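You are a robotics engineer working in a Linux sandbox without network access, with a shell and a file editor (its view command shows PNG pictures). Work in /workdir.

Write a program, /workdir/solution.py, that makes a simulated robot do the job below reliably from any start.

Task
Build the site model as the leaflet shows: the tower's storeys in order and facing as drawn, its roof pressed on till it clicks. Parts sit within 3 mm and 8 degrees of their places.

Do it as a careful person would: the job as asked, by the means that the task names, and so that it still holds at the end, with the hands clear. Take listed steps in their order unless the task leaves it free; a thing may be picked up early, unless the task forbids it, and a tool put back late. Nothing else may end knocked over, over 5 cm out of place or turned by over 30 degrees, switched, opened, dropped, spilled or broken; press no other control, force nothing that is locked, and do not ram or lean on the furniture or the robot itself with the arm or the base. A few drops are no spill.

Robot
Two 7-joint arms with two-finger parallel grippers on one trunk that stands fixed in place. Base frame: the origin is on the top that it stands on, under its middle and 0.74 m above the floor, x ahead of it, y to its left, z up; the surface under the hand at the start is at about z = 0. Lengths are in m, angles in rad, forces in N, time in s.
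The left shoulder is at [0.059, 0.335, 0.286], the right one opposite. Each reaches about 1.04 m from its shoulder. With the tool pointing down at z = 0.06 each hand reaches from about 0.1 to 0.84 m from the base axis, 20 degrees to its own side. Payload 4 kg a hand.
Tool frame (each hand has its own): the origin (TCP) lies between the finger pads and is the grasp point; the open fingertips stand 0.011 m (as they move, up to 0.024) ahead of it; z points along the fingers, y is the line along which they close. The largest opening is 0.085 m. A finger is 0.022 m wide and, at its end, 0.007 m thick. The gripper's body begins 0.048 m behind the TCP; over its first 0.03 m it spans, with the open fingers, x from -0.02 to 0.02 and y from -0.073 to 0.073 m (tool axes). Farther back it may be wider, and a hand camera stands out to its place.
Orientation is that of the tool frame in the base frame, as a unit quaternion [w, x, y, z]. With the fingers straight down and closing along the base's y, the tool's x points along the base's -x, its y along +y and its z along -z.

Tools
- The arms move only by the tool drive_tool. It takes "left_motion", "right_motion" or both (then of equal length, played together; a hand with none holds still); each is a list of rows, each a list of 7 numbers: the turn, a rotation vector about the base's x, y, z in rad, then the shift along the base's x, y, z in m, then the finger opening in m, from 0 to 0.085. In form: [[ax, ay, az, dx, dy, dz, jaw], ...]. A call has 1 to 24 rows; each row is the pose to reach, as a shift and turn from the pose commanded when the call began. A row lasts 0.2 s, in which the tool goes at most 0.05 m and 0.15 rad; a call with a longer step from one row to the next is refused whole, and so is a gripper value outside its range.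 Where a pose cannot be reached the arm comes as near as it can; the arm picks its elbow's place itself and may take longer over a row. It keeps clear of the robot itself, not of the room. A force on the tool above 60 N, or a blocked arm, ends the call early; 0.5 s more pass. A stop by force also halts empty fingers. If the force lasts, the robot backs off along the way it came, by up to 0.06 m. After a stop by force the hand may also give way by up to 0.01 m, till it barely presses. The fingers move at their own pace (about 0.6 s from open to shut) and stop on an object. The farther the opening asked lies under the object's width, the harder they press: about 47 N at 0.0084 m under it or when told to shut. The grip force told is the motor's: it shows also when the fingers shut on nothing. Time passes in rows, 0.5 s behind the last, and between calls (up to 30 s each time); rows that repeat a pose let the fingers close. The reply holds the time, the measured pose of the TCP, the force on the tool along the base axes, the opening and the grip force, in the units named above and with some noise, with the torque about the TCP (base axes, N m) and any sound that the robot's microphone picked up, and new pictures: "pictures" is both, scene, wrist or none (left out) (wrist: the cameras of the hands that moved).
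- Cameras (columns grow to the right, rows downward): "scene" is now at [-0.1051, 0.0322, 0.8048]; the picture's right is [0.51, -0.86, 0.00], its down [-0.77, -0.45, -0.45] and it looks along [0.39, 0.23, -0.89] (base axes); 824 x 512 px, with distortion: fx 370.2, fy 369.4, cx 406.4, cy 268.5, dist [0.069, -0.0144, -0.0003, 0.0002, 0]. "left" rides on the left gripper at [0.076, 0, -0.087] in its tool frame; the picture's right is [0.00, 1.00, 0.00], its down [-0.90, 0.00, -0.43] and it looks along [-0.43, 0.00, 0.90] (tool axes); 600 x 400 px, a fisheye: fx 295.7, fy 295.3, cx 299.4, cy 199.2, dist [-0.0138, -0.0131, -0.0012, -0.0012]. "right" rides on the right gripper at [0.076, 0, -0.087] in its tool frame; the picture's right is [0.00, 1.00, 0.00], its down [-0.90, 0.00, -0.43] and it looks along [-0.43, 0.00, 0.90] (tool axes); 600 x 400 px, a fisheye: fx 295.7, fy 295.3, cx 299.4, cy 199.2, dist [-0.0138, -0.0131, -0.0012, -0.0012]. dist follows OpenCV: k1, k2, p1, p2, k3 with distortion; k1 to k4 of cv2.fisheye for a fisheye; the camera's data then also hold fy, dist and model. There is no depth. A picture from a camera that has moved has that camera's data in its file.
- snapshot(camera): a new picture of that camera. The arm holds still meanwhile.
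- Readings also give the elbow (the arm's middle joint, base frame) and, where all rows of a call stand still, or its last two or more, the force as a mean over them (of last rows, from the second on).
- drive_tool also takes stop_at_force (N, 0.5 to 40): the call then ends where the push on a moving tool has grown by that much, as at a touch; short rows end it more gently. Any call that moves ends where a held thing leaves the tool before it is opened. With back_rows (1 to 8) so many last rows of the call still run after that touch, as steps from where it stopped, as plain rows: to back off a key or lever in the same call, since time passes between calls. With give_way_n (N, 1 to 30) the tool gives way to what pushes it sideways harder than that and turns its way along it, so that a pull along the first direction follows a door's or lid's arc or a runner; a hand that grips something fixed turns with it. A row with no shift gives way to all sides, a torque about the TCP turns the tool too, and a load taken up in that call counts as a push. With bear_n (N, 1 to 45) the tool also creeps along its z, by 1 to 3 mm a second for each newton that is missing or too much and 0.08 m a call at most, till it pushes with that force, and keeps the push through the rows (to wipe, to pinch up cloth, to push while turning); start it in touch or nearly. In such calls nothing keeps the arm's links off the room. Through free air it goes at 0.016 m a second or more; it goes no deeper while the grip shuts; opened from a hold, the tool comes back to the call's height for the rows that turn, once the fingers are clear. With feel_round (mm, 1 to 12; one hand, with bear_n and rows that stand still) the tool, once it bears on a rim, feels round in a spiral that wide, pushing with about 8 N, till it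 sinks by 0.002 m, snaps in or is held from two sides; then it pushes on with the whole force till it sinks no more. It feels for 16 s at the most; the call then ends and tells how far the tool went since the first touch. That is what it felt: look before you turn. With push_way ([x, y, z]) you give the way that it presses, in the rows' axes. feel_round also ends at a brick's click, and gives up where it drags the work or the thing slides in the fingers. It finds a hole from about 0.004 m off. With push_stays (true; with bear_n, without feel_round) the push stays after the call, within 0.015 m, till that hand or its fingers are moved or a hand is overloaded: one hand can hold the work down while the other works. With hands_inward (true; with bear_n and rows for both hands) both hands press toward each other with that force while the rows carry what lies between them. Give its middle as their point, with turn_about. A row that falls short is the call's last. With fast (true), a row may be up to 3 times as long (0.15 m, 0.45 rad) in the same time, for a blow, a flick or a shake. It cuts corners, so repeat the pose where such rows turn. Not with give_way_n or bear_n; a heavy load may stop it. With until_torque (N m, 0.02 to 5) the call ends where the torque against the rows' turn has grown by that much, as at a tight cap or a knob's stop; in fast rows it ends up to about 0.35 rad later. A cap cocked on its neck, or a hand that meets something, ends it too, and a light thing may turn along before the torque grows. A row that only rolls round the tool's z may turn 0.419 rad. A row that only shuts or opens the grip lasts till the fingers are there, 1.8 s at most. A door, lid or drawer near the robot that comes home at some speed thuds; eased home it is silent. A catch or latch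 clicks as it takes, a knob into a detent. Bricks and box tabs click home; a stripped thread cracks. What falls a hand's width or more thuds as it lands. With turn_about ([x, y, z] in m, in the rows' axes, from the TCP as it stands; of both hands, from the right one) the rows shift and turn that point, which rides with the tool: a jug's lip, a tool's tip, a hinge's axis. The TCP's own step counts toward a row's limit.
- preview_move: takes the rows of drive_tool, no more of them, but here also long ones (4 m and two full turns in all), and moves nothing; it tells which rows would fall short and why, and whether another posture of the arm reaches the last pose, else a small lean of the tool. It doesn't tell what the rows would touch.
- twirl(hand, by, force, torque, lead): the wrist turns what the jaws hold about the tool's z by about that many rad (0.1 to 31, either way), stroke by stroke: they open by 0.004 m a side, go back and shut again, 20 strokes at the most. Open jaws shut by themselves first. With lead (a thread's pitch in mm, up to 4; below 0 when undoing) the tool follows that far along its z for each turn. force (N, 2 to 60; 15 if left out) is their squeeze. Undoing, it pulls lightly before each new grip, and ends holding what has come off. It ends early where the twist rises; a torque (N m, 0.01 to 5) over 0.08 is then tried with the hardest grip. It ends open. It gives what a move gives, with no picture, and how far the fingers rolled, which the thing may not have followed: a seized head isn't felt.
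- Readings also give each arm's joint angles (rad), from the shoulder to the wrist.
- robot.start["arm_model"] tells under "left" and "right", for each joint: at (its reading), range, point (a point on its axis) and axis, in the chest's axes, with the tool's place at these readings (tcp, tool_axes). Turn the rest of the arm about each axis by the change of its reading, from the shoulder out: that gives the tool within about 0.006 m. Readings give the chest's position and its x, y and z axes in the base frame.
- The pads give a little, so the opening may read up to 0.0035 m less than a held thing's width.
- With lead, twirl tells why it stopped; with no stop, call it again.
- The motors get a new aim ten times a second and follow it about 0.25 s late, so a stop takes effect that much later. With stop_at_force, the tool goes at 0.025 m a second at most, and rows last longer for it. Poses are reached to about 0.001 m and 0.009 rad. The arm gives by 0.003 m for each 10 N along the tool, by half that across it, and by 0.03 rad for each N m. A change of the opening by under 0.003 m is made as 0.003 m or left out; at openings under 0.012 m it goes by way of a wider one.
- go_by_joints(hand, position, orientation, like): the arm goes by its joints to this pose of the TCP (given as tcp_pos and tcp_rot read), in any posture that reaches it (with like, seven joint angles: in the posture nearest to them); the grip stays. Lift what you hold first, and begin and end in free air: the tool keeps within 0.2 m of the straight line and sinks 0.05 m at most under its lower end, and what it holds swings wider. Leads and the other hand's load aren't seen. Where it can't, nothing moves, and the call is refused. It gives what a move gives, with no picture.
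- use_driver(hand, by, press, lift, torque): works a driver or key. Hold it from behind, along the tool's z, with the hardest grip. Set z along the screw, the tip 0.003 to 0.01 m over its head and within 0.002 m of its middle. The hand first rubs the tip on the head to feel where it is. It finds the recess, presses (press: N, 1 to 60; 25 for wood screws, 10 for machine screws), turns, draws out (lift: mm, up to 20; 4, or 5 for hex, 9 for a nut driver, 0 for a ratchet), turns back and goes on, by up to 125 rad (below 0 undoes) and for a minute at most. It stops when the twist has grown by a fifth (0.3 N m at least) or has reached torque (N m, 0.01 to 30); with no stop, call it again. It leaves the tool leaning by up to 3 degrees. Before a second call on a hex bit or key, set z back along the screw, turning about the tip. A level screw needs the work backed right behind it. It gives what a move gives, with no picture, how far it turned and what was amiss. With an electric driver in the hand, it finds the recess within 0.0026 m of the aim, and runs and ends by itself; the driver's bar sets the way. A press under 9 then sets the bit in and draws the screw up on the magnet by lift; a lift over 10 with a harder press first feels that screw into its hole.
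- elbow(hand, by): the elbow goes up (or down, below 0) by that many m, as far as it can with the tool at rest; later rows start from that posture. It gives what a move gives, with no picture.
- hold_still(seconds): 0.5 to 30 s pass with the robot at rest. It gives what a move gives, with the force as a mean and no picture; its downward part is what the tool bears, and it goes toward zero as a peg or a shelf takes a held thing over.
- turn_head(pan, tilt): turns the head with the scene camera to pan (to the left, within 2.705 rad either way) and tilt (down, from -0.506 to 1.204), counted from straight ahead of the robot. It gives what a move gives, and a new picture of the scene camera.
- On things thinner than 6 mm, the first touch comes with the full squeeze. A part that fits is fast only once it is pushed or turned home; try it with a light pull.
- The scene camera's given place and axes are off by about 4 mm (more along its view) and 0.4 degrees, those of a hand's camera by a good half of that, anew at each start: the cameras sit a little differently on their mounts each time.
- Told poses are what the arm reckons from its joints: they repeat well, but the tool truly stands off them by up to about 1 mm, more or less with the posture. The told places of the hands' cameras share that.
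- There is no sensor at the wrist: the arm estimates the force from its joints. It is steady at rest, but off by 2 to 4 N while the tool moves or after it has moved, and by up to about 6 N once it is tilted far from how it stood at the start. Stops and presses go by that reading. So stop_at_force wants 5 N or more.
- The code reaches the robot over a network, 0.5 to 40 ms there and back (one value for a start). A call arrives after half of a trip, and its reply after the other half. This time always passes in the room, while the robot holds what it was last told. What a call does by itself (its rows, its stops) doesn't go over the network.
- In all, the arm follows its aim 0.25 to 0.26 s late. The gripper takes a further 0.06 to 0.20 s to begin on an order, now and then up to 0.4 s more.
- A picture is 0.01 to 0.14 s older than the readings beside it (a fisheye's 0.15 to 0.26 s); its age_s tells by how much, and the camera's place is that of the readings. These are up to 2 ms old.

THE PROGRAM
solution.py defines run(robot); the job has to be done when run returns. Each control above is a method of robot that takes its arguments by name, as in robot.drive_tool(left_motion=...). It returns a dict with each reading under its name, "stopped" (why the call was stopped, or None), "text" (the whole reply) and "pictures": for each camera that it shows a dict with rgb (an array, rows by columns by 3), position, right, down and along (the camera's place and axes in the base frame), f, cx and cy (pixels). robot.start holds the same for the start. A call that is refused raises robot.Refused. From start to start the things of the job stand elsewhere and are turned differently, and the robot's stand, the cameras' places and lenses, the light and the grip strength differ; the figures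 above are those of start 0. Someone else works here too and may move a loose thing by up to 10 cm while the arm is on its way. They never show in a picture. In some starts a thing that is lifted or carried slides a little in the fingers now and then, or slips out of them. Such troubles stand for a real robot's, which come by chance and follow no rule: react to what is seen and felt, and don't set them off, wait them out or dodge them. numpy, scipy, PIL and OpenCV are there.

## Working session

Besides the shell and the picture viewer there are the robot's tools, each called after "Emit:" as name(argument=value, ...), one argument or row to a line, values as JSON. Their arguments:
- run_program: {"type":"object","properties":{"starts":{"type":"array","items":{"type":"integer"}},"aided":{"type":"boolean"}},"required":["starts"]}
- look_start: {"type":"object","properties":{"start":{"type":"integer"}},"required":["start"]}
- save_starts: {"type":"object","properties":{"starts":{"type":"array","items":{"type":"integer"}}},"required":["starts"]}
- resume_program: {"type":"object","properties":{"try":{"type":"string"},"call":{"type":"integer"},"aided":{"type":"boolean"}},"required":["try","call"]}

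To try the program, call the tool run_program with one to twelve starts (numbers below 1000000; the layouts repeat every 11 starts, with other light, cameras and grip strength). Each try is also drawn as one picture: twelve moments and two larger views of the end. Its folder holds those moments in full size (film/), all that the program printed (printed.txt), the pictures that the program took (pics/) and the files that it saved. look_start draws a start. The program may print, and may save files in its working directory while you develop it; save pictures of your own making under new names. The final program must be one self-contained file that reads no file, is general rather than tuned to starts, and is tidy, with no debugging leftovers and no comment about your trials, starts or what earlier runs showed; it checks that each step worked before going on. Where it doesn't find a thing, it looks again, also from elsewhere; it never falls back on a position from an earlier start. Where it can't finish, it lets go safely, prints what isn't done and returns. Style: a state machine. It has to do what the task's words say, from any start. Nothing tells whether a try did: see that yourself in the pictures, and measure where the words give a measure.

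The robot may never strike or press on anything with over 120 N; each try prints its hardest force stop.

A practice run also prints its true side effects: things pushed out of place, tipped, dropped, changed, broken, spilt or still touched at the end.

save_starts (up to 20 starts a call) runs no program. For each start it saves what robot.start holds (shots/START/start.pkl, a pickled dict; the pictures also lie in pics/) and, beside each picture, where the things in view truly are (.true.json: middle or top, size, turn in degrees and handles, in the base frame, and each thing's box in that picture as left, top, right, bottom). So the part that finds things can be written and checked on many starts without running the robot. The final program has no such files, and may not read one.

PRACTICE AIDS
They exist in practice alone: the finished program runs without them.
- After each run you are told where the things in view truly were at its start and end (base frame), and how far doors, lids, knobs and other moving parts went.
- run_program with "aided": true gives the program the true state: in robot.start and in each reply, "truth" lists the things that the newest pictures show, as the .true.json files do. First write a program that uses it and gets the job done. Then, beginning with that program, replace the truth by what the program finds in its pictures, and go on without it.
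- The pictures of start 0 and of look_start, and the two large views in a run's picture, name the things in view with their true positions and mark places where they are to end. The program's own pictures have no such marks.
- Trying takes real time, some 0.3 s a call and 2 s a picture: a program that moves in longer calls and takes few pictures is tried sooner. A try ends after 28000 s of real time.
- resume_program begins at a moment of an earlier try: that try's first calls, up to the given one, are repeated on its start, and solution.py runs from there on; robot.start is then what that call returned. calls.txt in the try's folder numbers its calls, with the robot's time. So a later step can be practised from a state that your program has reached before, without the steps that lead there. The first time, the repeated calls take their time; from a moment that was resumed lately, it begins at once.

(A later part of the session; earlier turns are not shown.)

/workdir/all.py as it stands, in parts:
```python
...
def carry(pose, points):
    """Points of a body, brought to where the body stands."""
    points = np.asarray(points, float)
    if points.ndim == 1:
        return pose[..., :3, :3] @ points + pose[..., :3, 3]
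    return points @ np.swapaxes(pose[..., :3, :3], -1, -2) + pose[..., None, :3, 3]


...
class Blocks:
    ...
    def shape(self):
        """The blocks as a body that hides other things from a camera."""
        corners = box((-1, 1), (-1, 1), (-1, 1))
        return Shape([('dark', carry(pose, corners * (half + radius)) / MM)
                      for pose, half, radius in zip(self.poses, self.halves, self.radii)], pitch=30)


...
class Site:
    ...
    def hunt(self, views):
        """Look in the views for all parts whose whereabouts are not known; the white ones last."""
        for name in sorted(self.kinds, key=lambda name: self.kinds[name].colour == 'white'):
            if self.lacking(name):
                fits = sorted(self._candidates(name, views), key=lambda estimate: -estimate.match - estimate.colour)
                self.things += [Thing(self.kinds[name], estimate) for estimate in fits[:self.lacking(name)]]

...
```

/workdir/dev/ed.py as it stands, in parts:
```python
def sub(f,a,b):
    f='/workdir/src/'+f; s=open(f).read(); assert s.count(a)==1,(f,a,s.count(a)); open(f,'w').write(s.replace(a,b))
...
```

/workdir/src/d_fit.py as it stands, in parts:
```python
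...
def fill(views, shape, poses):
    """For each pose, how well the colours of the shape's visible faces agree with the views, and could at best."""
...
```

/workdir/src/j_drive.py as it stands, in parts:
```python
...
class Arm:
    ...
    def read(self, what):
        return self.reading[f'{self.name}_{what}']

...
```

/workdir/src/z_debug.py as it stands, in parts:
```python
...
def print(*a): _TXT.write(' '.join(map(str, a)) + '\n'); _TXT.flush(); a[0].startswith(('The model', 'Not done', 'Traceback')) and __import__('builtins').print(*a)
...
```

```bash
cd /workdir && cat src/i_find.py src/k_site.py
```

```text
# ------------------------------------------------------------------ finding things

def spots(views, colour, xs, ys, z, size):
    """Places on a level at which the views show a patch of a colour, the clearest first."""
    cell = 0.004
    grid = np.stack(np.meshgrid(np.arange(*xs, cell), np.arange(*ys, cell), [z], indexing='ij'), -1)[:, :, 0]
    shares = [view.read(view.paint(colour) * view.free(), view.project(grid)) for view in views]
    shares = np.sort([cv2.GaussianBlur(share, (0, 0), 0.3 * size / cell) for share in shares], axis=0)[::-1][:3]
    share = shares.mean(0).astype(np.float32)
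    reach = int(size / cell) | 1
    peaks = (share == cv2.dilate(share, np.ones((reach, reach)))) & (shares[0] > 0.2)
    return grid[peaks][np.argsort(-share[peaks])]


def best_fits(views, shape, poses, covs, others, count):
    """Fit the shape from the few poses whose colours agree best with the views and that are not alike."""
    agreed, _ = fill(views, shape, poses)
    fits, open_ = [], agreed > 0.6 * agreed.max()
    while open_.any() and len(fits) < count:
        k = np.argmax(np.where(open_, agreed, -np.inf))
        estimate = fit(views, shape, Estimate(poses[k], covs[k]), others)
        fits.append(rated(views, shape, estimate))
        open_ &= ((np.linalg.norm(poses[:, :3, :3] - poses[k, :3, :3], axis=(1, 2)) > 0.25)
                  | (np.abs(poses[:, 2, 3] - poses[k, 2, 3]) > 4 * MM))
    return fits


def rated(views, shape, estimate):
    """The estimate, with how well its colours agree with the views."""
    agreed, possible = fill(views, shape, estimate.pose[None])
    estimate.agreed, estimate.colour = agreed[0], agreed[0] / max(possible[0], 1e-9)
    return estimate


def best_of(fits):
    """The fit that explains the most colour and has its edges in the right places; in doubt, an upright one."""
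    most = max([estimate.agreed for estimate in fits] + [1e-9])
    return max(fits, key=lambda each: each.match + 0.6 * each.agreed / most + 0.15 * each.upright, default=None)


def find_plate(views, shape, others=()):
    """The plate, wherever the views show it, or None."""
    fits = []
    for spot in spots(views, 'river', (-0.1, 0.8), (-0.8, 0.8), PLATE_TOP, 0.1)[:5]:
        bearings = turn(np.arange(0, 360, 10)[:, None] * DEG * Z)
        offsets = box(np.arange(-60, 61, 10), (-6, 4, 14), (0,)) * MM
        poses = frame(spot + offsets @ np.swapaxes(bearings, 1, 2), bearings[:, None]).reshape(-1, 4, 4)
        covs = np.broadcast_to(spread((8, 8, 4), (0.7, 0.7, 4)), (len(poses), 6, 6))
        fits += best_fits(views, shape, poses, covs, others, count=1)
    best = best_of(fits)
    return best if best and best.match > 0.3 and best.colour > 0.3 and best.support > 30 else None


class Bench:
    """The table with the board and the plate on it, and what stands around them.

    The leaflets lean behind the board; feet tells for each strip of them how far off they stand.
    """

    LEAN = 28 * DEG
    STRIPS = np.arange(-0.5, 0.51, 0.1)

    def __init__(self, plate):
        self.plate = plate
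        self.board = plate.pose @ frame(np.array([37, 0, -PLATE_SIZE[2]]) * MM)
        self.feet = np.full(len(self.STRIPS), BOARD_SIZE[0] / 2 * MM + 0.025)

    @property
    def table(self):
        return self.board[2, 3] - BOARD_SIZE[2] * MM

    def _leaflet_frames(self, feet, strip):
        places = np.stack(np.broadcast_arrays(feet, strip, -BOARD_SIZE[2] * MM), 1)
        return self.board @ frame(places, turn(Y * self.LEAN))

    def off_plate(self, point):
        """How far a point lies beyond the plate's edge, as seen from above."""
        return (np.abs(carry(inverse(self.plate.pose), point)[:2]) - np.array(PLATE_SIZE[:2]) / 2 * MM).max()

    def off_board(self, points):
        """How far points lie beyond the board's edges, along its x and y."""
        return np.abs(carry(inverse(self.board), points)[..., :2]) - np.array(BOARD_SIZE[:2]) / 2 * MM

    def measure(self, views, others):
        """Find the board and the leaflets in the views."""
        self.board = fit(views, board_shape(), Estimate(self.board, spread((8, 8, 0.3), (0.05, 0.05, 2))), others).pose
        self._measure_leaflets(views)

    def _measure_leaflets(self, views):
        """Find, strip by strip, at which distance the print on the leaning leaflets agrees between the views."""
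        feet = BOARD_SIZE[0] / 2 * MM + np.arange(0.01, 0.16, 0.002)
        sheet = box((0,), np.linspace(-0.05, 0.05, 26), np.linspace(0.01, 0.17, 36))
        prints = [cv2.GaussianBlur(view.rgb.min(2), (0, 0), 1.5) - cv2.GaussianBlur(view.rgb.min(2), (0, 0), 8)
                  for view in views]
        found = np.full(len(self.STRIPS), np.inf)
        for k, strip in enumerate(self.STRIPS):
            points = carry(self._leaflet_frames(feet, strip), sheet)
            pixels = [view.project(points) for view in views]
            seen = [view.read(view.free(), at) for view, at in zip(views, pixels)]
            ink = [view.read(image, at) for view, image, at in zip(views, prints, pixels)]
            agreement, weight = np.zeros(len(feet)), 0.0
            for a, b in combinations(range(len(views)), 2):
                both = seen[a] * seen[b]
                if both.mean() > 0.3:
                    agreement += both.mean() * (both * ink[a] * ink[b]).sum(1) / np.sqrt(
                        (both * ink[a] ** 2).sum(1) * (both * ink[b] ** 2).sum(1) + 1e-6)
                    weight += both.mean()
            if weight and agreement.max() / weight > 0.4:
                found[k] = feet[np.argmax(agreement)]
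        if np.isfinite(found).any():
            self.feet = np.where(np.isfinite(found), found, found.min())

    def open_ground(self, point):
        """Whether a part could lie there: not in a leaflet's picture, nor beyond the trays."""
        x, y, _ = carry(inverse(self.board), point)
        return abs(y) < 0.56 and x < self.feet[np.argmin(np.abs(self.STRIPS - y))]

    def supports(self, point):
        """What a part near a point may rest on: (its lean, the height of its lowest point, whether that is sure)."""
        level = np.eye(3)
        on_plate, beyond, local = self.off_plate(point), self.off_board(point), carry(inverse(self.board), point)
        options = [(level, self.plate.pose[2, 3] + 3 * MM, False)] if on_plate < 0.012 else []
        if on_plate > -0.02 and beyond.max() < 0.015:
            options.append((level, self.board[2, 3], True))
        if on_plate > -0.02 and beyond.max() > -0.015:
            options.append((level, self.table, True))
        for k in np.flatnonzero((beyond > -0.015) & (beyond.max() < 0.045) & (on_plate > -0.02)):
            edge = np.cross(Z, self.board[:3, k] * np.sign(local[k]))
            options += [(turn(edge * lean * DEG), self.table, False) for lean in (11, 22)]
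        return options

    def sunk(self, points):
        """How deep a body, given by points on its edges, lies in table or board; below 0 it floats."""
        in_board = np.minimum(self.board[2, 3] - points[:, 2], -self.off_board(points).max(1))
        return np.maximum(self.table - points[:, 2], in_board).max()

    def small_blocks(self):
        """First the table and the board, then what is fixed on the board, and the plate."""
        blocks = (Blocks.of((-900, 900), (-1200, 1200), (-100, -BOARD_SIZE[2]))
                  + Blocks.of((-125, 125), (-330, 330), (-BOARD_SIZE[2], 0)))
        for y in (-165, -220, -275):
            blocks += Blocks.of((-105, -90), (y - 8, y + 8), (0, 9.5))
        return blocks.at(self.board) + plate_blocks().at(self.plate.pose)

    def large_blocks(self):
        """The leaflets, the trays and the side walls."""
        blocks = Blocks.of((-7, 60), (-55, 55), (-30, 312)).at(self._leaflet_frames(self.feet, self.STRIPS))
        for side in (-1, 1):
            blocks += Blocks.of((-10, 400), (side * 490, side * 760), (-20, 62), 0, self.board)
            blocks += Blocks.of((-600, 600), (side * 765, side * 900), (-20, 1500), 0, self.board)
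        return blocks


def find_part(views, kind, spot, bench, others, guesses=()):
    """The part of a kind that the views show near a spot, or None. Guesses are estimates to try as well."""
    fits = [rated(views, kind.shape, fit(views, kind.shape, guess, others)) for guess in guesses]
    offsets = box(np.arange(-15, 16, 5), np.arange(-15, 16, 5), (0,)) * MM
    for rests in (kind.rests[:1], kind.rests[1:]):
        poses, covs = [], []
        for rest, (lean, floor, sure) in product(rests, bench.supports(spot)):
            upright = rest[2, 2] > 0.99
            if upright and not kind.steady and lean[2, 2] < 1:
                continue
            bearings = np.arange(0, 360 / len(kind.twins) if upright else 360, 10 if upright else 15)
            axes = lean @ turn(bearings[:, None] * DEG * Z) @ rest
            poses.append(kind.lying(axes[:, None], *(spot + offsets).T[:2], floor).reshape(-1, 4, 4))
            cov = spread((4, 4, 1), (1, 1, 7)) if sure and upright else spread((4, 4, 3), (7, 7, 8))
            covs.append(np.broadcast_to(cov, (len(poses[-1]), 6, 6)))
        fits += best_fits(views, kind.shape, np.concatenate(poses), np.concatenate(covs), others, count=5)
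        best = best_of(fits)
        if best and best.match > 0.66 and best.colour > 0.55:
            break
    best = best and settled(views, kind.shape, best, bench, others)
    return best if best and best.match > 0.42 and best.colour > 0.3 and best.support > 8 else None


def settled(views, shape, estimate, bench, others):
    """One picture tells distance poorly: let the part rest on its support, if that fits about as well."""
    middle, sunk = carry(estimate.pose, shape.middle), bench.sunk(carry(estimate.pose, shape.edge_at))
    if abs(sunk) < MM or bench.off_plate(middle) < 0:
        return estimate
    sight = unit(middle - views[0].eye)
    resting = Estimate(shifted(estimate.pose, sight * sunk / min(sight[2], -0.5)), spread((2, 2, 0.3), (1, 1, 3)))
    again = rated(views, shape, fit(views, shape, resting, others))
    return again if again.match > estimate.match - 0.15 or sunk > 4 * MM else estimate


# ------------------------------------------------------------------ what is known

class Thing:
    """One part; place is set once it is built in.

    While an arm holds it, its estimate is told in the tool frame, as is gripped, the pose in which it was taken.
    """

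    def __init__(self, kind, estimate):
        self.kind, self.estimate = kind, estimate
        self.holder = self.gripped = self.place = None
        self.regrips, self.examined = 0, False


class Site:
    """The bench and the parts on it, as far as the pictures have shown them."""

    def __init__(self, chains):
        self.kinds, self.steps, self.plate_shape = make_kinds(), leaflet_steps(), plate_shape()
        self.posts = [(chain.pedestal()[:1].shape(), np.eye(4)) for chain in chains]
        self.bench, self.things = None, []

    def pose_of(self, thing):
        if thing.place:
            return self.bench.plate.pose @ thing.place.pose
        return thing.holder.tool @ thing.estimate.pose if thing.holder else thing.estimate.pose

    def middle_of(self, thing):
        return carry(self.pose_of(thing), thing.kind.shape.middle)

    def bodies(self, without=None):
        """All that may hide something else from a camera."""
        plate = [] if without is self.bench else [(self.plate_shape, self.bench.plate.pose)]
        return plate + [(thing.kind.shape, self.pose_of(thing)) for thing in self.things if thing is not without]

    def open_places(self):
        """The places that are still empty, step by step."""
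        filled = [thing.place for thing in self.things]
        return list(filter(None, ([place for place in step if place not in filled] for step in self.steps)))

    def loose(self, name=None):
        return [thing for thing in self.things
                if not thing.place and not thing.holder and (name is None or thing.kind is self.kinds[name])]

    def seat_under(self, thing, pose):
        """The empty place in which, or right over which, the thing is at this pose; or None."""
        for place in (place for step in self.open_places() for place in step if self.kinds[place.kind] is thing.kind):
            off = (pose - self.bench.plate.pose @ place.pose)[:3, 3]
            if np.linalg.norm(off[:2]) < 7 * MM and off[2] < place.entry:
                return place
        return None

    def lacking(self, name):
        """Of how many parts of a kind the whereabouts are not known."""
        wanted = sum(place.kind == name for step in self.steps for place in step)
        return wanted - sum(thing.kind is self.kinds[name] for thing in self.things)

    def sight_plate(self, view, doubt=spread((2, 2, 0.8), (0.2, 0.2, 1))):
        """The plate as this view shows it, or None. It is loose, so it is sought anew if it has moved."""
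        others, known = self.bodies(self.bench), self.bench.plate
        estimate = fit([view], self.plate_shape, Estimate(known.pose, doubt), others)
        if estimate.match < 0.55:
            found = find_plate([view], self.plate_shape, others)
            if found:
                again = fit([view], self.plate_shape, Estimate(levelled(found.pose, known.pose[2, 3]), doubt), others)
                estimate = max(estimate, again, key=lambda each: each.support)
        if estimate.match < 0.45 or estimate.support < 25:
            return None
        self.bench.plate = Estimate(levelled(estimate.pose, known.pose[2, 3]), known.cov)
        return estimate

    def nearest(self, views, point, count=3):
        """The few views that show a point best."""
        around = point + box((-0.015, 0.015), (-0.015, 0.015), (0,))
        worth = [(view.read(view.free(), view.project(around)) * ~view.blocked(around, self.posts)).mean() ** 2
                 / np.linalg.norm(view.eye - point) for view in views]
        return [views[k] for k in np.argsort(worth)[::-1][:count] if worth[k] >= 0.4 * max(worth)]

    def hunt(self, views):
        """Look in the views for all parts whose whereabouts are not known; the white ones last."""
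        for name in sorted(self.kinds, key=lambda name: self.kinds[name].colour == 'white'):
            if self.lacking(name):
                fits = sorted(self._candidates(name, views), key=lambda estimate: -estimate.match - estimate.colour)
                self.things += [Thing(self.kinds[name], estimate) for estimate in fits[:self.lacking(name)]]

    def _candidates(self, name, views):
        """Fits of a kind at the patches of its colour; a white part gives itself away by terrace or windows."""
        kind, bench = self.kinds[name], self.bench
        x, y, z = bench.board[:3, 3]
        white, fits = kind.colour == 'white', []
        taken = [self.middle_of(thing) for thing in self.things if white or thing.kind is kind]
        for colour, size in ([('lime', 0.02), ('dark', 0.03)] if white else [(kind.colour, 0.03)]):
            tried = 0
            for spot in spots(views, colour, (x - 0.48, x + 0.3), (y - 0.56, y + 0.56), z + 0.015, size):
                if tried >= 8 or sum(estimate.match > 0.66 for estimate in fits) >= self.lacking(name):
                    break
                if (not bench.open_ground(spot) or (colour == 'lime' and bench.off_plate(spot) < 5 * MM)
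                        or any(np.linalg.norm((spot - middle)[:2]) < (0.032 if white else 0.022) for middle in taken)):
                    continue
                tried += 1
                estimate = find_part(self.nearest(views, spot), kind, spot, bench, self.bodies())
                if estimate:
                    middle = carry(estimate.pose, kind.shape.middle)
                    if all(np.linalg.norm(middle - other) > 0.02 for other in taken):
                        fits.append(estimate)
                        taken.append(middle)
        return fits

    def sight(self, thing, views, guesses=()):
        """Bring a loose thing's pose up to date from views, or forget the thing. Tells whether it was there."""
        kind, known = thing.kind, thing.estimate
        estimate = find_part(views, kind, self.middle_of(thing), self.bench, self.bodies(thing),
                             [known.loosened(spread(1, 2)), *guesses])
        if estimate is None:
            self.things.remove(thing)
            return False
        seat = self.seat_under(thing, estimate.pose)
        if seat and not kind.steady and estimate.upright:
            estimate = self.socketed(thing, views, self.bench.plate.pose @ seat.pose)
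        twins = estimate.pose @ kind.twins
        estimate.pose = twins[np.argmin(np.linalg.norm((twins - known.pose)[:, :3, :3], axis=(1, 2)))]
        thing.estimate = estimate
        return True

    def confirm(self, thing, view):
        """Sharpen a loose thing's pose on a view from close by. Tells whether it lies as it was thought to."""
        estimate = fit([view], thing.kind.shape, thing.estimate.loosened(spread(0.7, 1)), self.bodies(thing))
        if estimate.match > 0.36:
            thing.estimate = estimate
        return thing.estimate is estimate

    def visible(self, view, thing):
        """What share of a thing a view takes in, if the thing is where it is thought to be."""
        points = carry(self.pose_of(thing), thing.kind.shape.skin_at[::8])
        hidden = view.blocked(points, self.bodies(thing) + self.posts)
        return (view.read(view.free(), view.project(points)) * ~hidden).mean()

    def review(self, view, without=None):
        """Check the loose things that a view shows well, and look for those that are gone."""
        for thing in self.loose():
            near = np.linalg.norm(view.eye - self.middle_of(thing)) < 0.3
            if thing is not without and near and self.visible(view, thing) > 0.8:
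                still = fit([view], thing.kind.shape, Estimate(thing.estimate.pose, spread(2, 2)), self.bodies(thing))
                if still.match < 0.45:
                    self.sight(thing, [view])
        self.hunt([view])

    def sight_held(self, thing, view):
        """The held thing as a view shows it. It counts as having slid in the fingers only if that fits much better."""
        tool, shape, others = thing.holder.tool, thing.kind.shape, self.bodies(thing)
        estimate = fit([view], shape, thing.estimate.moved(tool).loosened(spread((0, 0, 0.8), 0)), others)
        if estimate.match < 0.8:
            pad = Z * (fingertip(thing.holder.opening) - 10 * MM)
            cov = Estimate(np.eye(4), spread((2.5, 1, 2.5), (1, 4, 1))).moved(tool).cov
            for angles in ((0,), (-10, 10, -22, 22)):
                swings = [tool @ frame(pad, turn(Y * angle * DEG)) @ frame(-pad) @ thing.gripped for angle in angles]
                slid = max((fit([view], shape, Estimate(shifted(pose, -Z * drop * MM), cov), others)
                            for pose in swings for drop in (0, 4, 9)), key=lambda each: each.match * each.support)
                if slid.match > estimate.match + 0.12 and slid.support > estimate.support:
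                    estimate = slid
                    thing.estimate = slid.loosened(spread(0.3, 0.3)).moved(inverse(tool))
        return estimate

    def socketed(self, thing, views, seat):
        """A tree as it stands in a socket, where all that it can do is lean."""
        leans = frame(axes=turn(np.array([0 * X, X, -X, Y, -Y]) * 10 * DEG))
        return max((fit(views, thing.kind.shape, Estimate(pose, spread((0.4, 0.4, 0.7), (4, 4, 1))), self.bodies(thing))
                    for pose in seat @ leans), key=lambda each: each.support)

    def in_place(self, thing, view):
        """Whether a view shows a built-in thing sitting at its place."""
        seat = (self.sight_plate(view) or self.bench.plate).pose @ thing.place.pose
        if thing.kind.steady:
            estimate = fit([view], thing.kind.shape, Estimate(seat, spread(1.2, 1.5)), self.bodies(thing))
        else:
            estimate = self.socketed(thing, [view], seat)
        off = difference(estimate.pose, seat)
        off[2] -= np.clip(off[2], 0, thing.place.proud)
        return (estimate.match > 0.5 and estimate.support > 8
                and np.linalg.norm(off[:3]) < 2.5 * MM and np.linalg.norm(off[3:]) < 4.5 * DEG)

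    def unbuild(self, thing, view):
        """A thing is not at its place after all: it is caught on the way there, or lies somewhere else."""
        pose, entry = self.pose_of(thing), thing.place.entry
        thing.estimate, thing.place = Estimate(pose, spread(2, 4)), None
        self.sight(thing, [view], [Estimate(shifted(pose, Z * height), spread(2, 3))
                                   for height in np.arange(4 * MM, entry + 4 * MM, 4 * MM)])
        self.hunt([view])
```

```bash
cd /workdir && (dmesg 2>/dev/null | tail -20); cat /sys/fs/cgroup/memory.events /sys/fs/cgroup/memory.peak /sys/fs/cgroup/memory.max 2>/dev/null; free -m; df -h /workdir /tmp | cat; du -sh runs; ls -la --time-style=full-iso runs/033_start1*/debug.txt runs/033_start1*/solution.py runs/033_start1*/log.pkl | awk '{print $5,$7,$9}'; cat dev/lg.py; cat runs/033_start178/pics/008_right.json
```

```text
               total        used        free      shared  buff/cache   available
Mem:            3984         339        3677          13         183        3644
Swap:              0           0           0
Filesystem      Size  Used Avail Use% Mounted on
/dev/vda        252G  6.5G   75G   8% /
/dev/vda        252G  6.5G   75G   8% /
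4.6G	runs
12635 16:45:13.188738173 runs/033_start176/debug.txt
30479663 16:45:13.220738175 runs/033_start176/log.pkl
122658 16:30:08.167887563 runs/033_start176/solution.py
11424 16:42:52.020967453 runs/033_start177/debug.txt
28497358 16:42:52.041702638 runs/033_start177/log.pkl
122658 16:29:39.718852645 runs/033_start177/solution.py
341 16:30:05.735652464 runs/033_start178/debug.txt
122658 16:29:21.625130843 runs/033_start178/solution.py
11353 16:44:04.540735278 runs/033_start179/debug.txt
28752079 16:44:04.564735279 runs/033_start179/log.pkl
122658 16:29:22.109102419 runs/033_start179/solution.py
11592 16:43:07.482960112 runs/033_start180/debug.txt
31151234 16:43:07.500732872 runs/033_start180/log.pkl
122658 16:29:51.747838279 runs/033_start180/solution.py
9496 16:41:39.377081344 runs/033_start181/debug.txt
23401625 16:41:39.388729156 runs/033_start181/log.pkl
122658 16:30:16.385944631 runs/033_start181/solution.py
10338 16:41:54.749093909 runs/033_start182/debug.txt
27066848 16:41:54.764729804 runs/033_start182/log.pkl
122658 16:29:19.444892554 runs/033_start182/solution.py
10182 16:41:42.912974083 runs/033_start183/debug.txt
26606656 16:41:42.924729305 runs/033_start183/log.pkl
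122658 16:29:19.873706731 runs/033_start183/solution.py
11779 16:44:19.196735896 runs/033_start184/debug.txt
28047810 16:44:19.216735897 runs/033_start184/log.pkl
122658 16:30:16.283052648 runs/033_start184/solution.py
9722 16:42:08.129398439 runs/033_start185/debug.txt
23265054 16:42:08.140730368 runs/033_start185/log.pkl
122658 16:29:48.832460843 runs/033_start185/solution.py
11531 16:44:11.901855028 runs/033_start186/debug.txt
25147874 16:44:11.932735590 runs/033_start186/log.pkl
122658 16:29:47.564285246 runs/033_start186/solution.py
exec(open('/workdir/dev/dv.py').read())
K=make_kinds(); PS=plate_shape()
def load(n):
    d=glob.glob('/workdir/runs/%03d_*'%n)[0]; L=pickle.load(open(d+'/log.pkl','rb'))
    return L
def view(e):
    p=dict(e['pic']); p['rgb']=cv2.imdecode(p['jpg'],1)
    return View(p,e['mount'],(hand_shape(min(e['opening'],WIDEST)),e['tool']))
def cur(e):
    t=[t for t in e['things'] if t[4]]
    return t[0] if t else None
def lst(L):
    print(' '.join('%d:%s/%s'%(i,e['state'],cur(e)[0][:4] if cur(e) else '') for i,e in enumerate(L)))
def full(e,label='',draw=True,gain=1.0):
    v=view(e); im=np.clip(v.rgb*255*gain,0,255).astype(np.uint8).copy()
    t=cur(e)
    if t and draw:
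        for p in v.project(Outline(v,K[t[0]].shape,t[1]).points): cv2.circle(im,(int(p[0]),int(p[1])),0,(255,0,255),-1)
    cv2.putText(im,label+' '+e['state'],(3,13),0,0.5,(255,255,0),1); return im
def zoom(e,size=400,pad=30,draw=True,label=''):
    v=view(e); t=cur(e); P=Outline(v,K[t[0]].shape,t[1]).points
    if len(P)<3: P=carry(t[1],K[t[0]].shape.corners)
    if draw: return overlay(v,P,size,pad=pad,text=label+' '+e['state'])
    u=v.project(P); lo=u.min(0)-pad; hi=u.max(0)+pad; c=(lo+hi)/2; z=size/(hi-lo).max()
    im=cv2.warpAffine(v.rgb,np.array([[z,0,size/2-z*c[0]],[0,z,size/2-z*c[1]]]),(size,size),flags=cv2.INTER_CUBIC)
    im=np.clip(im*255*min(2.2,0.95/max(0.2,np.percentile(im,98))),0,255).astype(np.uint8); cv2.putText(im,label+' '+e['state'],(3,13),0,0.45,(255,255,0),1); return im
def crop(v,P,size=400,pad=10,pts=None,text=''):
    u=v.project(P); lo=u.min(0)-pad; hi=u.max(0)+pad; c=(lo+hi)/2; z=size/(hi-lo).max()
    M=np.array([[z,0,size/2-z*c[0]],[0,z,size/2-z*c[1]]])
    im=cv2.warpAffine(v.rgb,M,(size,size),flags=cv2.INTER_CUBIC)
    im=np.clip(255*np.clip(im*min(3,0.95/max(0.2,np.percentile(im,98))),0,1)**0.7,0,255).astype(np.uint8)
    if pts is not None and len(pts):
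        for p in v.project(pts)@M[:,:2].T+M[:,2]: cv2.circle(im,(int(p[0]*16),int(p[1]*16)),12,(0,255,255),-1,cv2.LINE_AA,4)
    cv2.putText(im,text,(3,13),0,0.45,(255,255,0),1); return im
def plate_in(v,e):
    return fit([v],PS,Estimate(e['plate'],spread((2,2,.8),(.2,.2,1))))
def load(n,s=None):
    d=glob.glob('/workdir/runs/%03d_start%s'%(n,'*' if s is None else s))[0]; return pickle.load(open(d+'/log.pkl','rb'))
def crew_at(e,s):
    st=pickle.load(open(f'/workdir/shots/{s%11}/start.pkl','rb'))
    class R: start=st
    C=Crew(R); S=C.site; S.kinds=K
    S.bench=Bench(Estimate(e['plate'],spread(.5,.1))); S.bench.board=e['board']; S.bench.feet=e['feet']
    places=[p for st_ in S.steps for p in st_]
    for n,p,pl,h,c,cov in e['things']:
        t=Thing(K[n],Estimate(p,cov)); t.name=n; t.cur=c
        if pl: t.place=min((q for q in places if q.kind==n),key=lambda q:np.linalg.norm((e['plate']@q.pose-p)[:3,3]))
        S.things.append(t)
    def put(a,T):
        a.reading=dict(a.reading); a.reading[a.name+'_tcp_pos']=T[:3,3]; a.reading[a.name+'_tcp_rot']=np.roll(Rotation.from_matrix(T[:3,:3]).as_quat(),1); a.reading[a.name+'_joint angles']=a.chain.solve(T[None])[0][0]
    for a in C.arms:
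        a.calibrated=True
        if a.name==e['arm']: put(a,e['tool']); C.arm=a
        else: put(a,C.parking(a))
    return C
{"position": [0.2304, -0.3537, 0.3277], "right": [-0.8642, 0.5032, -0.0016], "down": [0.4946, 0.85, 0.1816], "along": [0.0926, 0.1561, -0.9833], "f": 295.7, "cx": 299.4, "cy": 199.2, "fy": 295.3, "dist": [-0.0138, -0.0131, -0.0012, -0.0012], "model": "fisheye", "age_s": 0.174}
```

```bash
cd /workdir && cat src/c_view.py src/d_fit.py
```

```text
# ------------------------------------------------------------------ pictures

# Hue in degrees, its leeway, and the least saturation of each paint.
PAINTS = {'orange': (20, 10, 0.45), 'yellow': (43, 10, 0.45), 'lime': (97, 17, 0.2), 'green': (130, 14, 0.38),
          'board': (153, 15, 0.2), 'teal': (183, 14, 0.35), 'river': (205, 10, 0.25), 'blue': (223, 14, 0.35),
          'purple': (263, 20, 0.25), 'pink': (343, 9, 0.4), 'red': (359, 9, 0.4), 'brown': (22, 18, 0.22)}


def ramp(value, low, high):
    return np.clip((value - low) / (high - low), 0, 1)


class View:
    """One picture with its camera; mount is how the camera truly sits, against the pose that it tells."""

    def __init__(self, picture, mount=np.eye(4), hand=None):
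        self.lens = picture
        axes = np.array([picture['right'], picture['down'], picture['along']]).T
        self.told = frame(picture['position'], Rotation.from_matrix(axes).as_matrix())
        self.remount(mount)
        self.rgb = np.asarray(picture['rgb'], np.float32)[..., :3] / 255
        self.blockers = [hand] if hand else []
        self._balance()

    def remount(self, mount):
        self.pose = self.told @ mount
        self.eye = self.pose[:3, 3]
        self.maps = {}

    def _balance(self):
        """Take the colour cast from the bright, nearly grey pixels."""
        pixels = cv2.blur(self.rgb, (3, 3))[::4, ::4].reshape(-1, 3)
        top, least = pixels.max(1), pixels.min(1)
        grey = (least > 0.7 * top) & (top > 0.5 * np.percentile(top, 97)) & (top < 0.97)
        white = np.median(pixels[grey], axis=0) if grey.sum() > 100 else np.full(3, 0.7)
        self.white = float(white.mean())
        smooth = cv2.GaussianBlur(self.rgb * (self.white / white).astype(np.float32), (0, 0), 0.9)
        self.hue, self.saturation, self.value = cv2.split(cv2.cvtColor(smooth, cv2.COLOR_RGB2HSV))
        self.light = smooth.mean(2) / self.white

    def project(self, points, widest=1.0):
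        """The pixels at which points appear; far outside the picture for those that the lens does not take in."""
        local = (np.asarray(points) - self.eye) @ self.pose[:3, :3]
        k = self.lens['dist']
        if self.lens['model'] == 'fisheye':
            off = np.hypot(local[..., 0], local[..., 1]) + 1e-12
            angle = np.arctan2(off, local[..., 2])
            scale = angle * np.polyval([k[3], k[2], k[1], k[0], 1], angle ** 2) / off
            x, y, seen = local[..., 0] * scale, local[..., 1] * scale, angle < widest
        else:
            depth = np.maximum(local[..., 2], 1e-6)
            x, y = local[..., 0] / depth, local[..., 1] / depth
            r2 = np.minimum(x * x + y * y, 4)
            scale = np.polyval([k[4], k[1], k[0], 1], r2)
            x, y, seen = (x * scale + 2 * k[2] * x * y + k[3] * (r2 + 2 * x * x),
                          y * scale + 2 * k[3] * x * y + k[2] * (r2 + 2 * y * y), r2 < 2.5)
        pixels = np.stack([self.lens['f'] * x + self.lens['cx'], self.lens['fy'] * y + self.lens['cy']], -1)
        return np.where(seen[..., None], pixels, -1e4).astype(np.float32)

    def inside(self, pixels, border=3):
        rows, columns = self.hue.shape
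        return ((pixels > border) & (pixels < (columns - 1 - border, rows - 1 - border))).all(-1)

    @staticmethod
    def read(image, pixels, mode=cv2.INTER_LINEAR):
        flat = np.ascontiguousarray(pixels, np.float32).reshape(-1, 2)
        sheet = np.resize(flat, (len(flat) // 512 + 1, 512, 2))
        values = cv2.remap(image, sheet, None, mode).reshape(-1, *image.shape[2:])
        return values[:len(flat)].reshape(pixels.shape[:-1] + image.shape[2:])

    def paint(self, colour):
        """For each pixel, from 0 to 1, how much it looks like that colour."""
        if colour not in self.maps:
            if colour in PAINTS:
                hue, leeway, least = PAINTS[colour]
                off = np.abs((self.hue - hue + 180) % 360 - 180)
                image = (ramp(off, 1.4 * leeway, 0.7 * leeway) * ramp(self.saturation, 0.7 * least, 1.1 * least)
                         * ramp(self.value, 0.04, 0.1))
            elif colour == 'white':
                image = ramp(self.saturation, 0.35, 0.2) * ramp(self.light, 0.25, 0.45)
            elif colour == 'grey':
                image = ramp(self.saturation, 0.3, 0.15) * ramp(self.light, 1.0, 0.8)
            else:
                image = ramp(self.light / (cv2.blur(self.light, (21, 21)) + 0.02), 0.85, 0.6)
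            self.maps[colour] = image.astype(np.float32)
        return self.maps[colour]

    def free(self):
        """1 where the picture shows the room, 0 where it shows the hand."""
        if 'free' not in self.maps:
            mask = np.ones(self.hue.shape, np.float32)
            for shape, pose in self.blockers:
                for hull in shape.hulls:
                    pixels = self.project(carry(pose, hull.points[hull.vertices]), widest=1.6)
                    pixels = pixels[pixels[:, 0] > -5e3]
                    if len(pixels) > 2:
                        cv2.fillConvexPoly(mask, cv2.convexHull(pixels.astype(np.int32)), 0)
            self.maps['free'] = cv2.erode(mask, np.ones((5, 5)))
        return self.maps['free']

    def evidence(self, colour):
        """For each pixel, how much it speaks for (above 0) or against a surface of that colour lying there."""
        if (colour, 'evidence') not in self.maps:
            gain, doubt = {'white': (0.75, 0.6), 'grey': (0.5, 0.4), 'dark': (1.4, 0.3), 'hole': (1.2, 0.2),
                           'brown': (1.2, 0.3), 'lime': (3, 1)}.get(colour, (2, 1))
            self.maps[colour, 'evidence'] = (gain * self.paint(colour) - doubt) * self.free()
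        return self.maps[colour, 'evidence']

    def blocked(self, points, others=()):
        """Which points lie behind the hand or behind the other bodies, given as (shape, pose)."""
        hidden = np.zeros(len(points), bool)
        for shape, pose in [*self.blockers, *others]:
            back = inverse(pose)
            eye, local = carry(back, self.eye), carry(back, points)
            near = np.linalg.norm(np.cross(unit(local - eye), shape.middle - eye), axis=1) < shape.radius
            if near.any():
                hidden[near] |= shape.hides(eye, local[near])
        return hidden


# ------------------------------------------------------------------ fitting shapes to pictures

class Outline:
    """The edges of a shape that a view should show: where they lie and which way is across them."""

    def __init__(self, view, shape, pose, others=()):
        axes = pose[:3, :3]
        eye = carry(inverse(pose), view.eye)
        ray = unit(shape.edge_at - eye)
        facing = -np.einsum('nkj,nj->nk', shape.edge_faces, ray)
        rim = (facing[:, 0] > 0) != (facing[:, 1] > 0)
        keep = rim | ((shape.edge_kind != Shape.SMOOTH) & (facing.min(1) > 0.2))
        keep[keep] = view.inside(view.project(carry(pose, shape.edge_at[keep])), 5)
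        keep[keep] = ~shape.hides(eye, shape.edge_at[keep] + 0.4 * MM * shape.edge_out[keep])
        square = np.cross(shape.edge_way, ray)
        across = np.where((shape.edge_kind == Shape.SMOOTH)[:, None],
                          shape.edge_out - ray * (shape.edge_out * ray).sum(1, keepdims=True),
                          square * np.sign((square * shape.edge_out).sum(1, keepdims=True) + 1e-12))
        across = unit(across) @ axes.T
        points = carry(pose, shape.edge_at)
        pixel = np.linalg.norm(points - view.eye, axis=1) / view.lens['f']
        for side in (-2, 2):
            keep[keep] = ~view.blocked((points + side * pixel[:, None] * across)[keep], others)
        self.points, self.across, self.pixel = points[keep], across[keep], pixel[keep]
        self.colour, self.rim, self.mark = shape.edge_colour[keep], rim[keep], shape.edge_kind[keep] == Shape.MARK
        self.weight = np.minimum(1, (shape.edge_length * np.linalg.norm(square, axis=1) / pixel)[keep] / 5)
        self.weight[~self.rim & ~self.mark] *= 0.5
        self.slope = np.c_[self.across, np.cross(self.points - pose[:3, 3], self.across)] / self.pixel[:, None]

    def measure(self, view, leeway):
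        """For each edge point: how many pixels outward its edge truly is, how sure that is, which side is lighter."""
        start = view.project(self.points)
        way = view.project(self.points + self.across * self.pixel[:, None]) - start
        way[np.abs(way) > 5] = 0
        reach = np.ceil(2.2 * leeway.max()) + 3
        steps = np.arange(-reach, reach + 0.1, 0.5)
        track = start[:, None] + steps[:, None] * way[:, None]
        beside = way[:, None, ::-1] * (1, -1)
        line = sum(view.read(view.rgb, track + k * beside, cv2.INTER_CUBIC) for k in (-1.2, 0, 1.2)) / (3 * view.white)
        change = line[:, 6:-2] - line[:, 2:-6]
        rise = np.linalg.norm(change, axis=2)
        strength = np.maximum(rise / (0.25 + line[:, 4:-4].mean(2)) - 0.03, 0)
        trust = strength / (strength + 0.12) * self._likeness(view, track, change.sum(2))
        trust *= view.inside(track[:, 4:-4], 2)
        peak = (rise >= np.roll(rise, 1, 1)) & (rise > np.roll(rise, -1, 1))
        peak[:, [0, -1]] = False
        best = np.argmax(peak * trust * np.exp(-0.5 * (steps[4:-4] / leeway[:, None]) ** 2), axis=1)
        rows, best = np.arange(len(best)), np.clip(best, 1, rise.shape[1] - 2)
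        before, top, after = rise[rows, best - 1], rise[rows, best], rise[rows, best + 1]
        vertex = 0.25 * (before - after) / np.minimum(before - 2 * top + after, -1e-9)
        offset = steps[4:-4][best] + np.clip(vertex, -0.3, 0.3)
        brighter = np.tanh(4 * change[rows, best].mean(1) / (line[rows, best + 4].mean(1) + 0.1))
        return offset, (peak * trust)[rows, best], brighter

    def _likeness(self, view, track, brightening):
        """How well the colours on the two sides of each spot suit the edge that is sought."""
        like = np.ones_like(brightening)
        shade = 0.5 * ramp(view.read(view.light, track[:, :-8]), 0.3, 0.15) * (brightening > 0)
        for colour in set(self.colour):
            rows = self.colour == colour
            if colour in ('dark', 'hole'):
                like[rows] = np.where(brightening[rows] > 0, 1, 0.3 * (colour == 'hole'))
                continue
            paint = view.read(view.paint(colour), track[rows])
            inner, outer = paint[:, :-8], paint[:, 8:]
            if colour in ('white', 'grey'):
                like[rows] = 0.1 + 0.9 * inner
            else:
                border = (self.rim | self.mark)[rows, None]
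                like[rows] = 0.08 + 0.92 * np.maximum(inner, shade[rows]) * np.where(border, 1 - 0.75 * outer, outer)
        return like


class Estimate:
    """A pose with its covariance, and how well the pictures bear it out.

    support is how much edge was found where it should be, and match its share of all that should be seen.
    agreed and colour tell the same of the colours, once the estimate has been rated.
    """

    def __init__(self, pose, cov, match=0.0, support=0.0):
        self.pose, self.cov, self.match, self.support = pose, cov, match, support
        self.agreed = self.colour = 0.0

    @property
    def upright(self):
        return self.pose[2, 2] > 0.85

    def moved(self, change):
        """The same estimate, told in another frame."""
        both = np.kron(np.eye(2), change[:3, :3])
        return Estimate(change @ self.pose, both @ self.cov @ both.T, self.match, self.support)

    def loosened(self, cov):
        return Estimate(self.pose, self.cov + cov, self.match, self.support)


def fit(views, shape, prior, others=()):
    """Refine a pose on the edges that the views show, allowing for light that bleeds over into darker areas."""
    known = np.zeros((7, 7))
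    known[:6, :6], known[6, 6] = np.linalg.inv(prior.cov), 1 / 0.3 ** 2
    pose, bleed = prior.pose, 0.0
    for narrowing in (1, 0.7, 0.45, 0.3, 0.15, 0):
        found = []
        for view in views:
            edges = Outline(view, shape, pose, others)
            if edges.weight.sum() > 2:
                doubt = np.sqrt(np.einsum('ni,ij,nj->n', edges.slope, prior.cov, edges.slope))
                leeway = np.maximum(np.minimum(doubt, 12) * narrowing, 1.2)
                offset, trust, brighter = edges.measure(view, leeway)
                found.append((offset, trust, leeway, edges.weight, np.c_[edges.slope, -brighter]))
        if not found:
            return Estimate(prior.pose, prior.cov)
        offset, trust, leeway, length, slope = map(np.concatenate, zip(*found))
        step, pull = np.r_[np.zeros(6), bleed], known @ np.r_[difference(prior.pose, pose), 0]
        for scale in (1.0, 0.7, 0.5, 0.4):
            weight = length * trust / (1 + ((offset - slope @ step) / (scale * leeway)) ** 2) / (0.6 * leeway) ** 2
            total = known + slope.T @ (slope * weight[:, None])
            step = np.linalg.solve(total, slope.T @ (weight * offset) + pull)
        pose, bleed = nudged(pose, step[:6]), step[6]
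    support = (length * ramp(trust, 0.1, 0.4) * ramp(np.abs(offset - slope @ step), 1.5, 0.7)).sum()
    return Estimate(pose, np.linalg.inv(total)[:6, :6], support / length.sum(), support)


def fill(views, shape, poses):
    """For each pose, how well the colours of the shape's visible faces agree with the views, and could at best."""
    stride = slice(None, None, max(1, len(shape.skin_at) // 500))
    at, normals, colours = shape.skin_at[stride], shape.skin_normal[stride], shape.skin_colour[stride]
    agreed, best = np.zeros(len(poses)), np.zeros(len(poses))
    for view in views:
        facing = np.maximum(unit(carry(inverse(poses), view.eye) - shape.middle) @ normals.T, 0)
        for colour in set(colours):
            rows, columns = np.nonzero(facing * (colours == colour) > 0.1)
            pixels = view.project(carry(poses, at[colours == colour])[rows, np.cumsum(colours == colour)[columns] - 1])
            worth = {'white': 0.15, 'grey': 0.1, 'dark': 0.5, 'hole': 0.5, 'lime': 2}.get(colour, 1)
            agreed += np.bincount(rows, facing[rows, columns] * view.read(view.evidence(colour), pixels), len(poses))
            best += worth * np.bincount(rows, facing[rows, columns] * view.read(view.free(), pixels), len(poses))
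    return agreed, best


def calibrate(views, estimates):
    """How the hand's camera truly sits on its mount, and the plate's pose, from several fits of the plate."""
    seen = [inverse(view.pose) @ estimate.pose for view, estimate in zip(views, estimates)]
    weights = [np.linalg.cholesky(np.linalg.inv(estimate.cov + spread(0.4, 0.1))).T for estimate in estimates]
    first = estimates[0].pose

    def misfit(x):
        mount, plate = nudged(np.eye(4), x[:6]), nudged(first, x[6:])
        errors = [w @ difference(view.told @ mount @ pose, plate) for view, pose, w in zip(views, seen, weights)]
        return np.concatenate([*errors, x[:3] / (3 * MM), x[3:6] / (0.35 * DEG), plate[:2, 2] / (0.1 * DEG),
                               [(plate[2, 3] - PLATE_TOP) / (0.6 * MM)]])

    best = least_squares(misfit, np.zeros(12), x_scale=MM, loss='soft_l1', f_scale=2).x
    return nudged(np.eye(4), best[:6]), nudged(first, best[6:])
```

```bash
cd /workdir && python3 - <<'E'
exec(open('dev/ed.py').read())
import inspect
print(open('dev/ed.py').read())
E
grep -n "fill(" src/*.py; cat src/a_geometry.py | sed -n 1,110p
```

```text
def sub(f,a,b):
    f='/workdir/src/'+f; s=open(f).read(); assert s.count(a)==1,(f,a,s.count(a)); open(f,'w').write(s.replace(a,b))
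def cut(f,a,b,new):
    f='/workdir/src/'+f; s=open(f).read(); i=s.index(a); j=s.index(b,i) if b else len(s); open(f,'w').write(s[:i]+new+s[j:])

src/d_fit.py:127:def fill(views, shape, poses):
src/i_find.py:19:    agreed, _ = fill(views, shape, poses)
src/i_find.py:32:    agreed, possible = fill(views, shape, estimate.pose[None])
"""Build the site model as its leaflet shows: hall, dome, bridge, trees, the tower's five storeys, and the roof.

The parts and the plate are found by fitting their shapes to the pictures of the hands' cameras. For each part a grip
is chosen that serves both where it lies and at its place; failing that, it is set down on the way and taken anew.
It is aimed over its seat by pictures that show both, lowered by touch, and looked at once more after it is let go.
The job itself is the state machine Builder, at the end of the file. Lengths are in m unless mm are named.
"""

from functools import cached_property
from itertools import combinations, product

import cv2
import numpy as np
from scipy.optimize import least_squares
from scipy.spatial import ConvexHull
from scipy.spatial.transform import Rotation

MM = 1e-3
DEG = np.pi / 180
X, Y, Z = np.eye(3)


# ------------------------------------------------------------------ geometry

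def turn(vector):
    """Rotation matrix (or matrices) of a rotation vector."""
    return Rotation.from_rotvec(vector).as_matrix()


def turn_vector(matrix):
    return Rotation.from_matrix(matrix).as_rotvec()


def frame(place=(0, 0, 0), axes=np.eye(3)):
    """Homogeneous pose (or poses)."""
    place, axes = np.asarray(place, float), np.asarray(axes, float)
    pose = np.zeros(np.broadcast_shapes(place.shape[:-1], axes.shape[:-2]) + (4, 4))
    pose[..., :3, :3], pose[..., :3, 3], pose[..., 3, 3] = axes, place, 1
    return pose


def inverse(pose):
    back = np.swapaxes(pose[..., :3, :3], -1, -2)
    return frame(-(back @ pose[..., :3, 3:])[..., 0], back)


def carry(pose, points):
    """Points of a body, brought to where the body stands."""
    points = np.asarray(points, float)
    if points.ndim == 1:
        return pose[..., :3, :3] @ points + pose[..., :3, 3]
    return points @ np.swapaxes(pose[..., :3, :3], -1, -2) + pose[..., None, :3, 3]


def shifted(pose, shift):
    return frame(pose[..., :3, 3] + shift, pose[..., :3, :3])


def nudged(pose, step):
    """The pose after a shift step[:3] and a turn step[3:] about its own origin."""
    return frame(pose[:3, 3] + step[:3], turn(step[3:]) @ pose[:3, :3])


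def difference(pose, origin):
    """The step with which nudged() brings origin to pose."""
    return np.r_[pose[:3, 3] - origin[:3, 3], turn_vector(pose[:3, :3] @ origin[:3, :3].T)]


def levelled(pose, z):
    """The pose set level, at the height z."""
    return frame((*pose[:2, 3], z), turn(Z * np.arctan2(pose[1, 0], pose[0, 0])))


def unit(vectors):
    return vectors / (np.linalg.norm(vectors, axis=-1, keepdims=True) + 1e-12)


def spread(shift, angle):
    """Covariance of a pose from its deviations in mm and degrees."""
    return np.diag(np.r_[np.ones(3) * shift * MM, np.ones(3) * angle * DEG] ** 2)


def box(xs, ys, zs):
    return np.array([(x, y, z) for x in xs for y in ys for z in zs], float)


def ring(radius, z, centre=(0, 0), sides=32):
    angle = np.arange(sides) * 2 * np.pi / sides
    return np.c_[centre[0] + radius * np.cos(angle), centre[1] + radius * np.sin(angle), np.full(sides, z)]


def lathe(profile, centre=(0, 0), sides=32):
    return np.vstack([ring(radius, z, centre, sides) for radius, z in profile])


def patch(xs, ys, z):
    return np.array([(xs[0], ys[0], z), (xs[1], ys[0], z), (xs[1], ys[1], z), (xs[0], ys[1], z)], float)


def along(start, end, pitch):
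    """Evenly spread points between two ends, about pitch apart."""
    count = max(1, int(round(np.linalg.norm(end - start) / pitch)))
    return start + (end - start) * ((np.arange(count) + 0.5) / count)[:, None]
```

```bash
cd /workdir && python3 - <<'E'
exec(open('dev/ed.py').read())
sub('d_fit.py','''    stride = slice(None, None, max(1, len(shape.skin_at) // 500))
''','''    if len(poses) > 200:  # in batches, to spare memory
        return np.hstack([fill(views, shape, batch) for batch in np.array_split(poses, len(poses) // 200 + 1)])
    stride = slice(None, None, max(1, len(shape.skin_at) // 500))
''')
s=open('dev/mem.py').read()
s=s.replace("t=time.process_time(); S.hunt(views)","""_fp=find_part
def find_part(vs,kind,spot,*a):
    t=time.process_time(); r=_fp(vs,kind,spot,*a); print('   find',kind.colour,(spot*1e3).round(),[views.index(v) for v in vs],r and ((carry(r.pose,kind.shape.middle)*1e3).round(),round(r.match,2),round(r.colour,2)),'%.1f s'%(time.process_time()-t)); return r
t=time.process_time(); S.hunt(views)""")
s=s.replace("del views,v;","pickle.dump(mount,open('/tmp/mount.pkl','wb'));")
open('dev/mem.py','w').write(s)
E
python3 dev/mem.py; grep -A14 "survey" runs/032_start167/debug.txt | cut -c1-120;  for s in 176 177 179 180 181 182 183 184 185 186; do grep -h "survey" runs/033_start$s/debug.txt | cut -c1-40;  grep -cE "^    [a-z]+ \[.*tilt" runs/033_start$s/debug.txt; done
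```

```text
bare rss 13 peak 13
imports rss 98 peak 98
crew rss 102 peak 102
plate rss 144 peak 144
views rss 203 peak 203
measure rss 206 peak 217
   find yellow [ 373. -314.   23.] [1, 5, 2] (array([ 376., -316.,   27.]), np.float64(0.86), np.float64(0.96)) 0.7 s
   find purple [ 357. -642.   23.] [6, 0, 7] (array([ 356., -636.,   29.]), np.float64(0.76), np.float64(0.84)) 0.3 s
   find pink [ 381. -394.   23.] [5, 0, 4] (array([ 387., -392.,   17.]), np.float64(0.69), np.float64(0.85)) 0.4 s
   find green [ 161. -602.   23.] [7, 6, 1] (array([ 170., -589.,   33.]), np.float64(0.86), np.float64(0.74)) 0.3 s
   find green [ -27. -430.   23.] [7, 6] (array([ -20., -429.,   25.]), np.float64(0.86), np.float64(0.38)) 0.5 s
   find green [  57. -494.   23.] [7, 2, 6] (array([  63., -494.,   25.]), np.float64(0.96), np.float64(0.41)) 0.8 s
   find orange [ 333. -178.   23.] [1, 4, 5] (array([ 328., -169.,   20.]), np.float64(0.74), np.float64(0.99)) 0.9 s
   find teal [  25. -178.   23.] [3, 0, 1] (array([   9., -169.,   12.]), np.float64(0.6), np.float64(0.45)) 2.1 s
   find blue [365. -22.  23.] [4, 1] (array([373., -36.,  20.]), np.float64(0.78), np.float64(0.64)) 1.1 s
   find red [185. -14.  23.] [4, 3, 1] (array([182.,  -3.,  22.]), np.float64(0.84), np.float64(0.65)) 1.0 s
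   find white [ 245. -158.   23.] [4, 1, 0] (array([ 229., -146.,   20.]), np.float64(0.73), np.float64(0.84)) 0.6 s
   find white [ 417. -138.   23.] [4, 5, 2] None 4.8 s
   find white [  33. -202.   23.] [3, 0, 1] None 1.9 s
   find white [ -95. -190.   23.] [7, 3, 1] None 2.4 s
   find white [ 325. -314.   23.] [1, 5, 2] None 1.6 s
   find white [ 369. -162.   23.] [1, 4, 5] None 0.9 s
   find white [ 165. -490.   23.] [1, 7, 6] None 1.4 s
   find white [ 277. -226.   23.] [1, 2, 0] None 2.5 s
   find white [385. -74.  23.] [4, 1, 5] None 3.8 s
   find white [ 149. -322.   23.] [2, 0, 1] None 6.3 s
hunt rss 345 peak 353 35.04098423000001
yellow [ 376. -316.   27.] 0.86
purple [ 356. -636.   29.] 0.76
pink [ 387. -392.   17.] 0.69
green [ 170. -589.   33.] 0.86
green [  63. -494.   25.] 0.96
green [ -20. -429.   25.] 0.86
orange [ 328. -169.   20.] 0.74
teal [   9. -169.   12.] 0.6
blue [373. -36.  20.] 0.78
red [182.  -3.  22.] 0.84
white [ 229. -146.   20.] 0.73
freed rss 345 peak 353
hall 2.5 rss 346 peak 432
dome 3.8 rss 366 peak 432
bridge 13.6 rss 372 peak 432
tree 2.1 rss 345 peak 454
orange storey 5.0 rss 364 peak 454
white storey 5.6 rss 362 peak 454
teal storey 4.3 rss 367 peak 454
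white storey 2.9 rss 367 peak 454
blue storey 3.3 rss 379 peak 454
roof 4.2 rss 415 peak 454
[ 18.3] survey (cpu 11.0) mount [-1.05 -0.34  2.48  0.02  0.07 -0.1 ]
    yellow [ 377. -316.   26.] yaw -176 tilt 1 m0.92 c0.95
    purple [ 357. -637.   29.] yaw 19 tilt 0 m0.83 c0.89
    pink [ 388. -393.   17.] yaw 27 tilt 2 m0.64 c0.90
    green [ 171. -590.   33.] yaw 0 tilt 0 m0.93 c0.71
    green [  63. -494.   24.] yaw 0 tilt 0 m0.95 c0.44
    green [ -20. -429.   24.] yaw 0 tilt 0 m0.81 c0.42
    orange [ 330. -168.   20.] yaw 90 tilt 0 m0.79 c1.01
    teal [  10. -168.   12.] yaw 126 tilt 0 m0.68 c0.53
    blue [375. -35.  19.] yaw -89 tilt 0 m0.86 c0.70
    red [183.  -2.  21.] yaw 85 tilt 15 m0.85 c0.70
    white [ 407. -159.   19.] yaw 71 tilt 13 m0.89 c0.84
    white [ 230. -145.   20.] yaw -46 tilt 0 m0.76 c0.86
[ 50.2] choose (cpu 0.4) >>> yellow right cost 2.6 w58 tilt 15 direct at [ 377. -316.   26.] up 1.00
[ 50.2] reach (cpu 0.8) m0.98 c1.00 q [-0.2  0.4  0.   2.2 -0.5  0.6 -0.8]
[  0.0] survey (cpu 11.5) mount [-1.91 -
12
[  0.0] survey (cpu 14.2) mount [-2.2   
12
[  0.0] survey (cpu 10.9) mount [-0.71 -
12
[  0.0] survey (cpu 12.0) mount [-0.27 -
12
[  0.0] survey (cpu 9.4) mount [-0.53 -0
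12
[  0.0] survey (cpu 11.5) mount [ 1.38  
12
[  0.0] survey (cpu 10.6) mount [-0.03  
12
[  0.0] survey (cpu 9.4) mount [-0.73 -0
12
[  0.0] survey (cpu 11.9) mount [ 1.83 -
12
[ 16.1] survey (cpu 13.1) mount [-2.13 -
12
```

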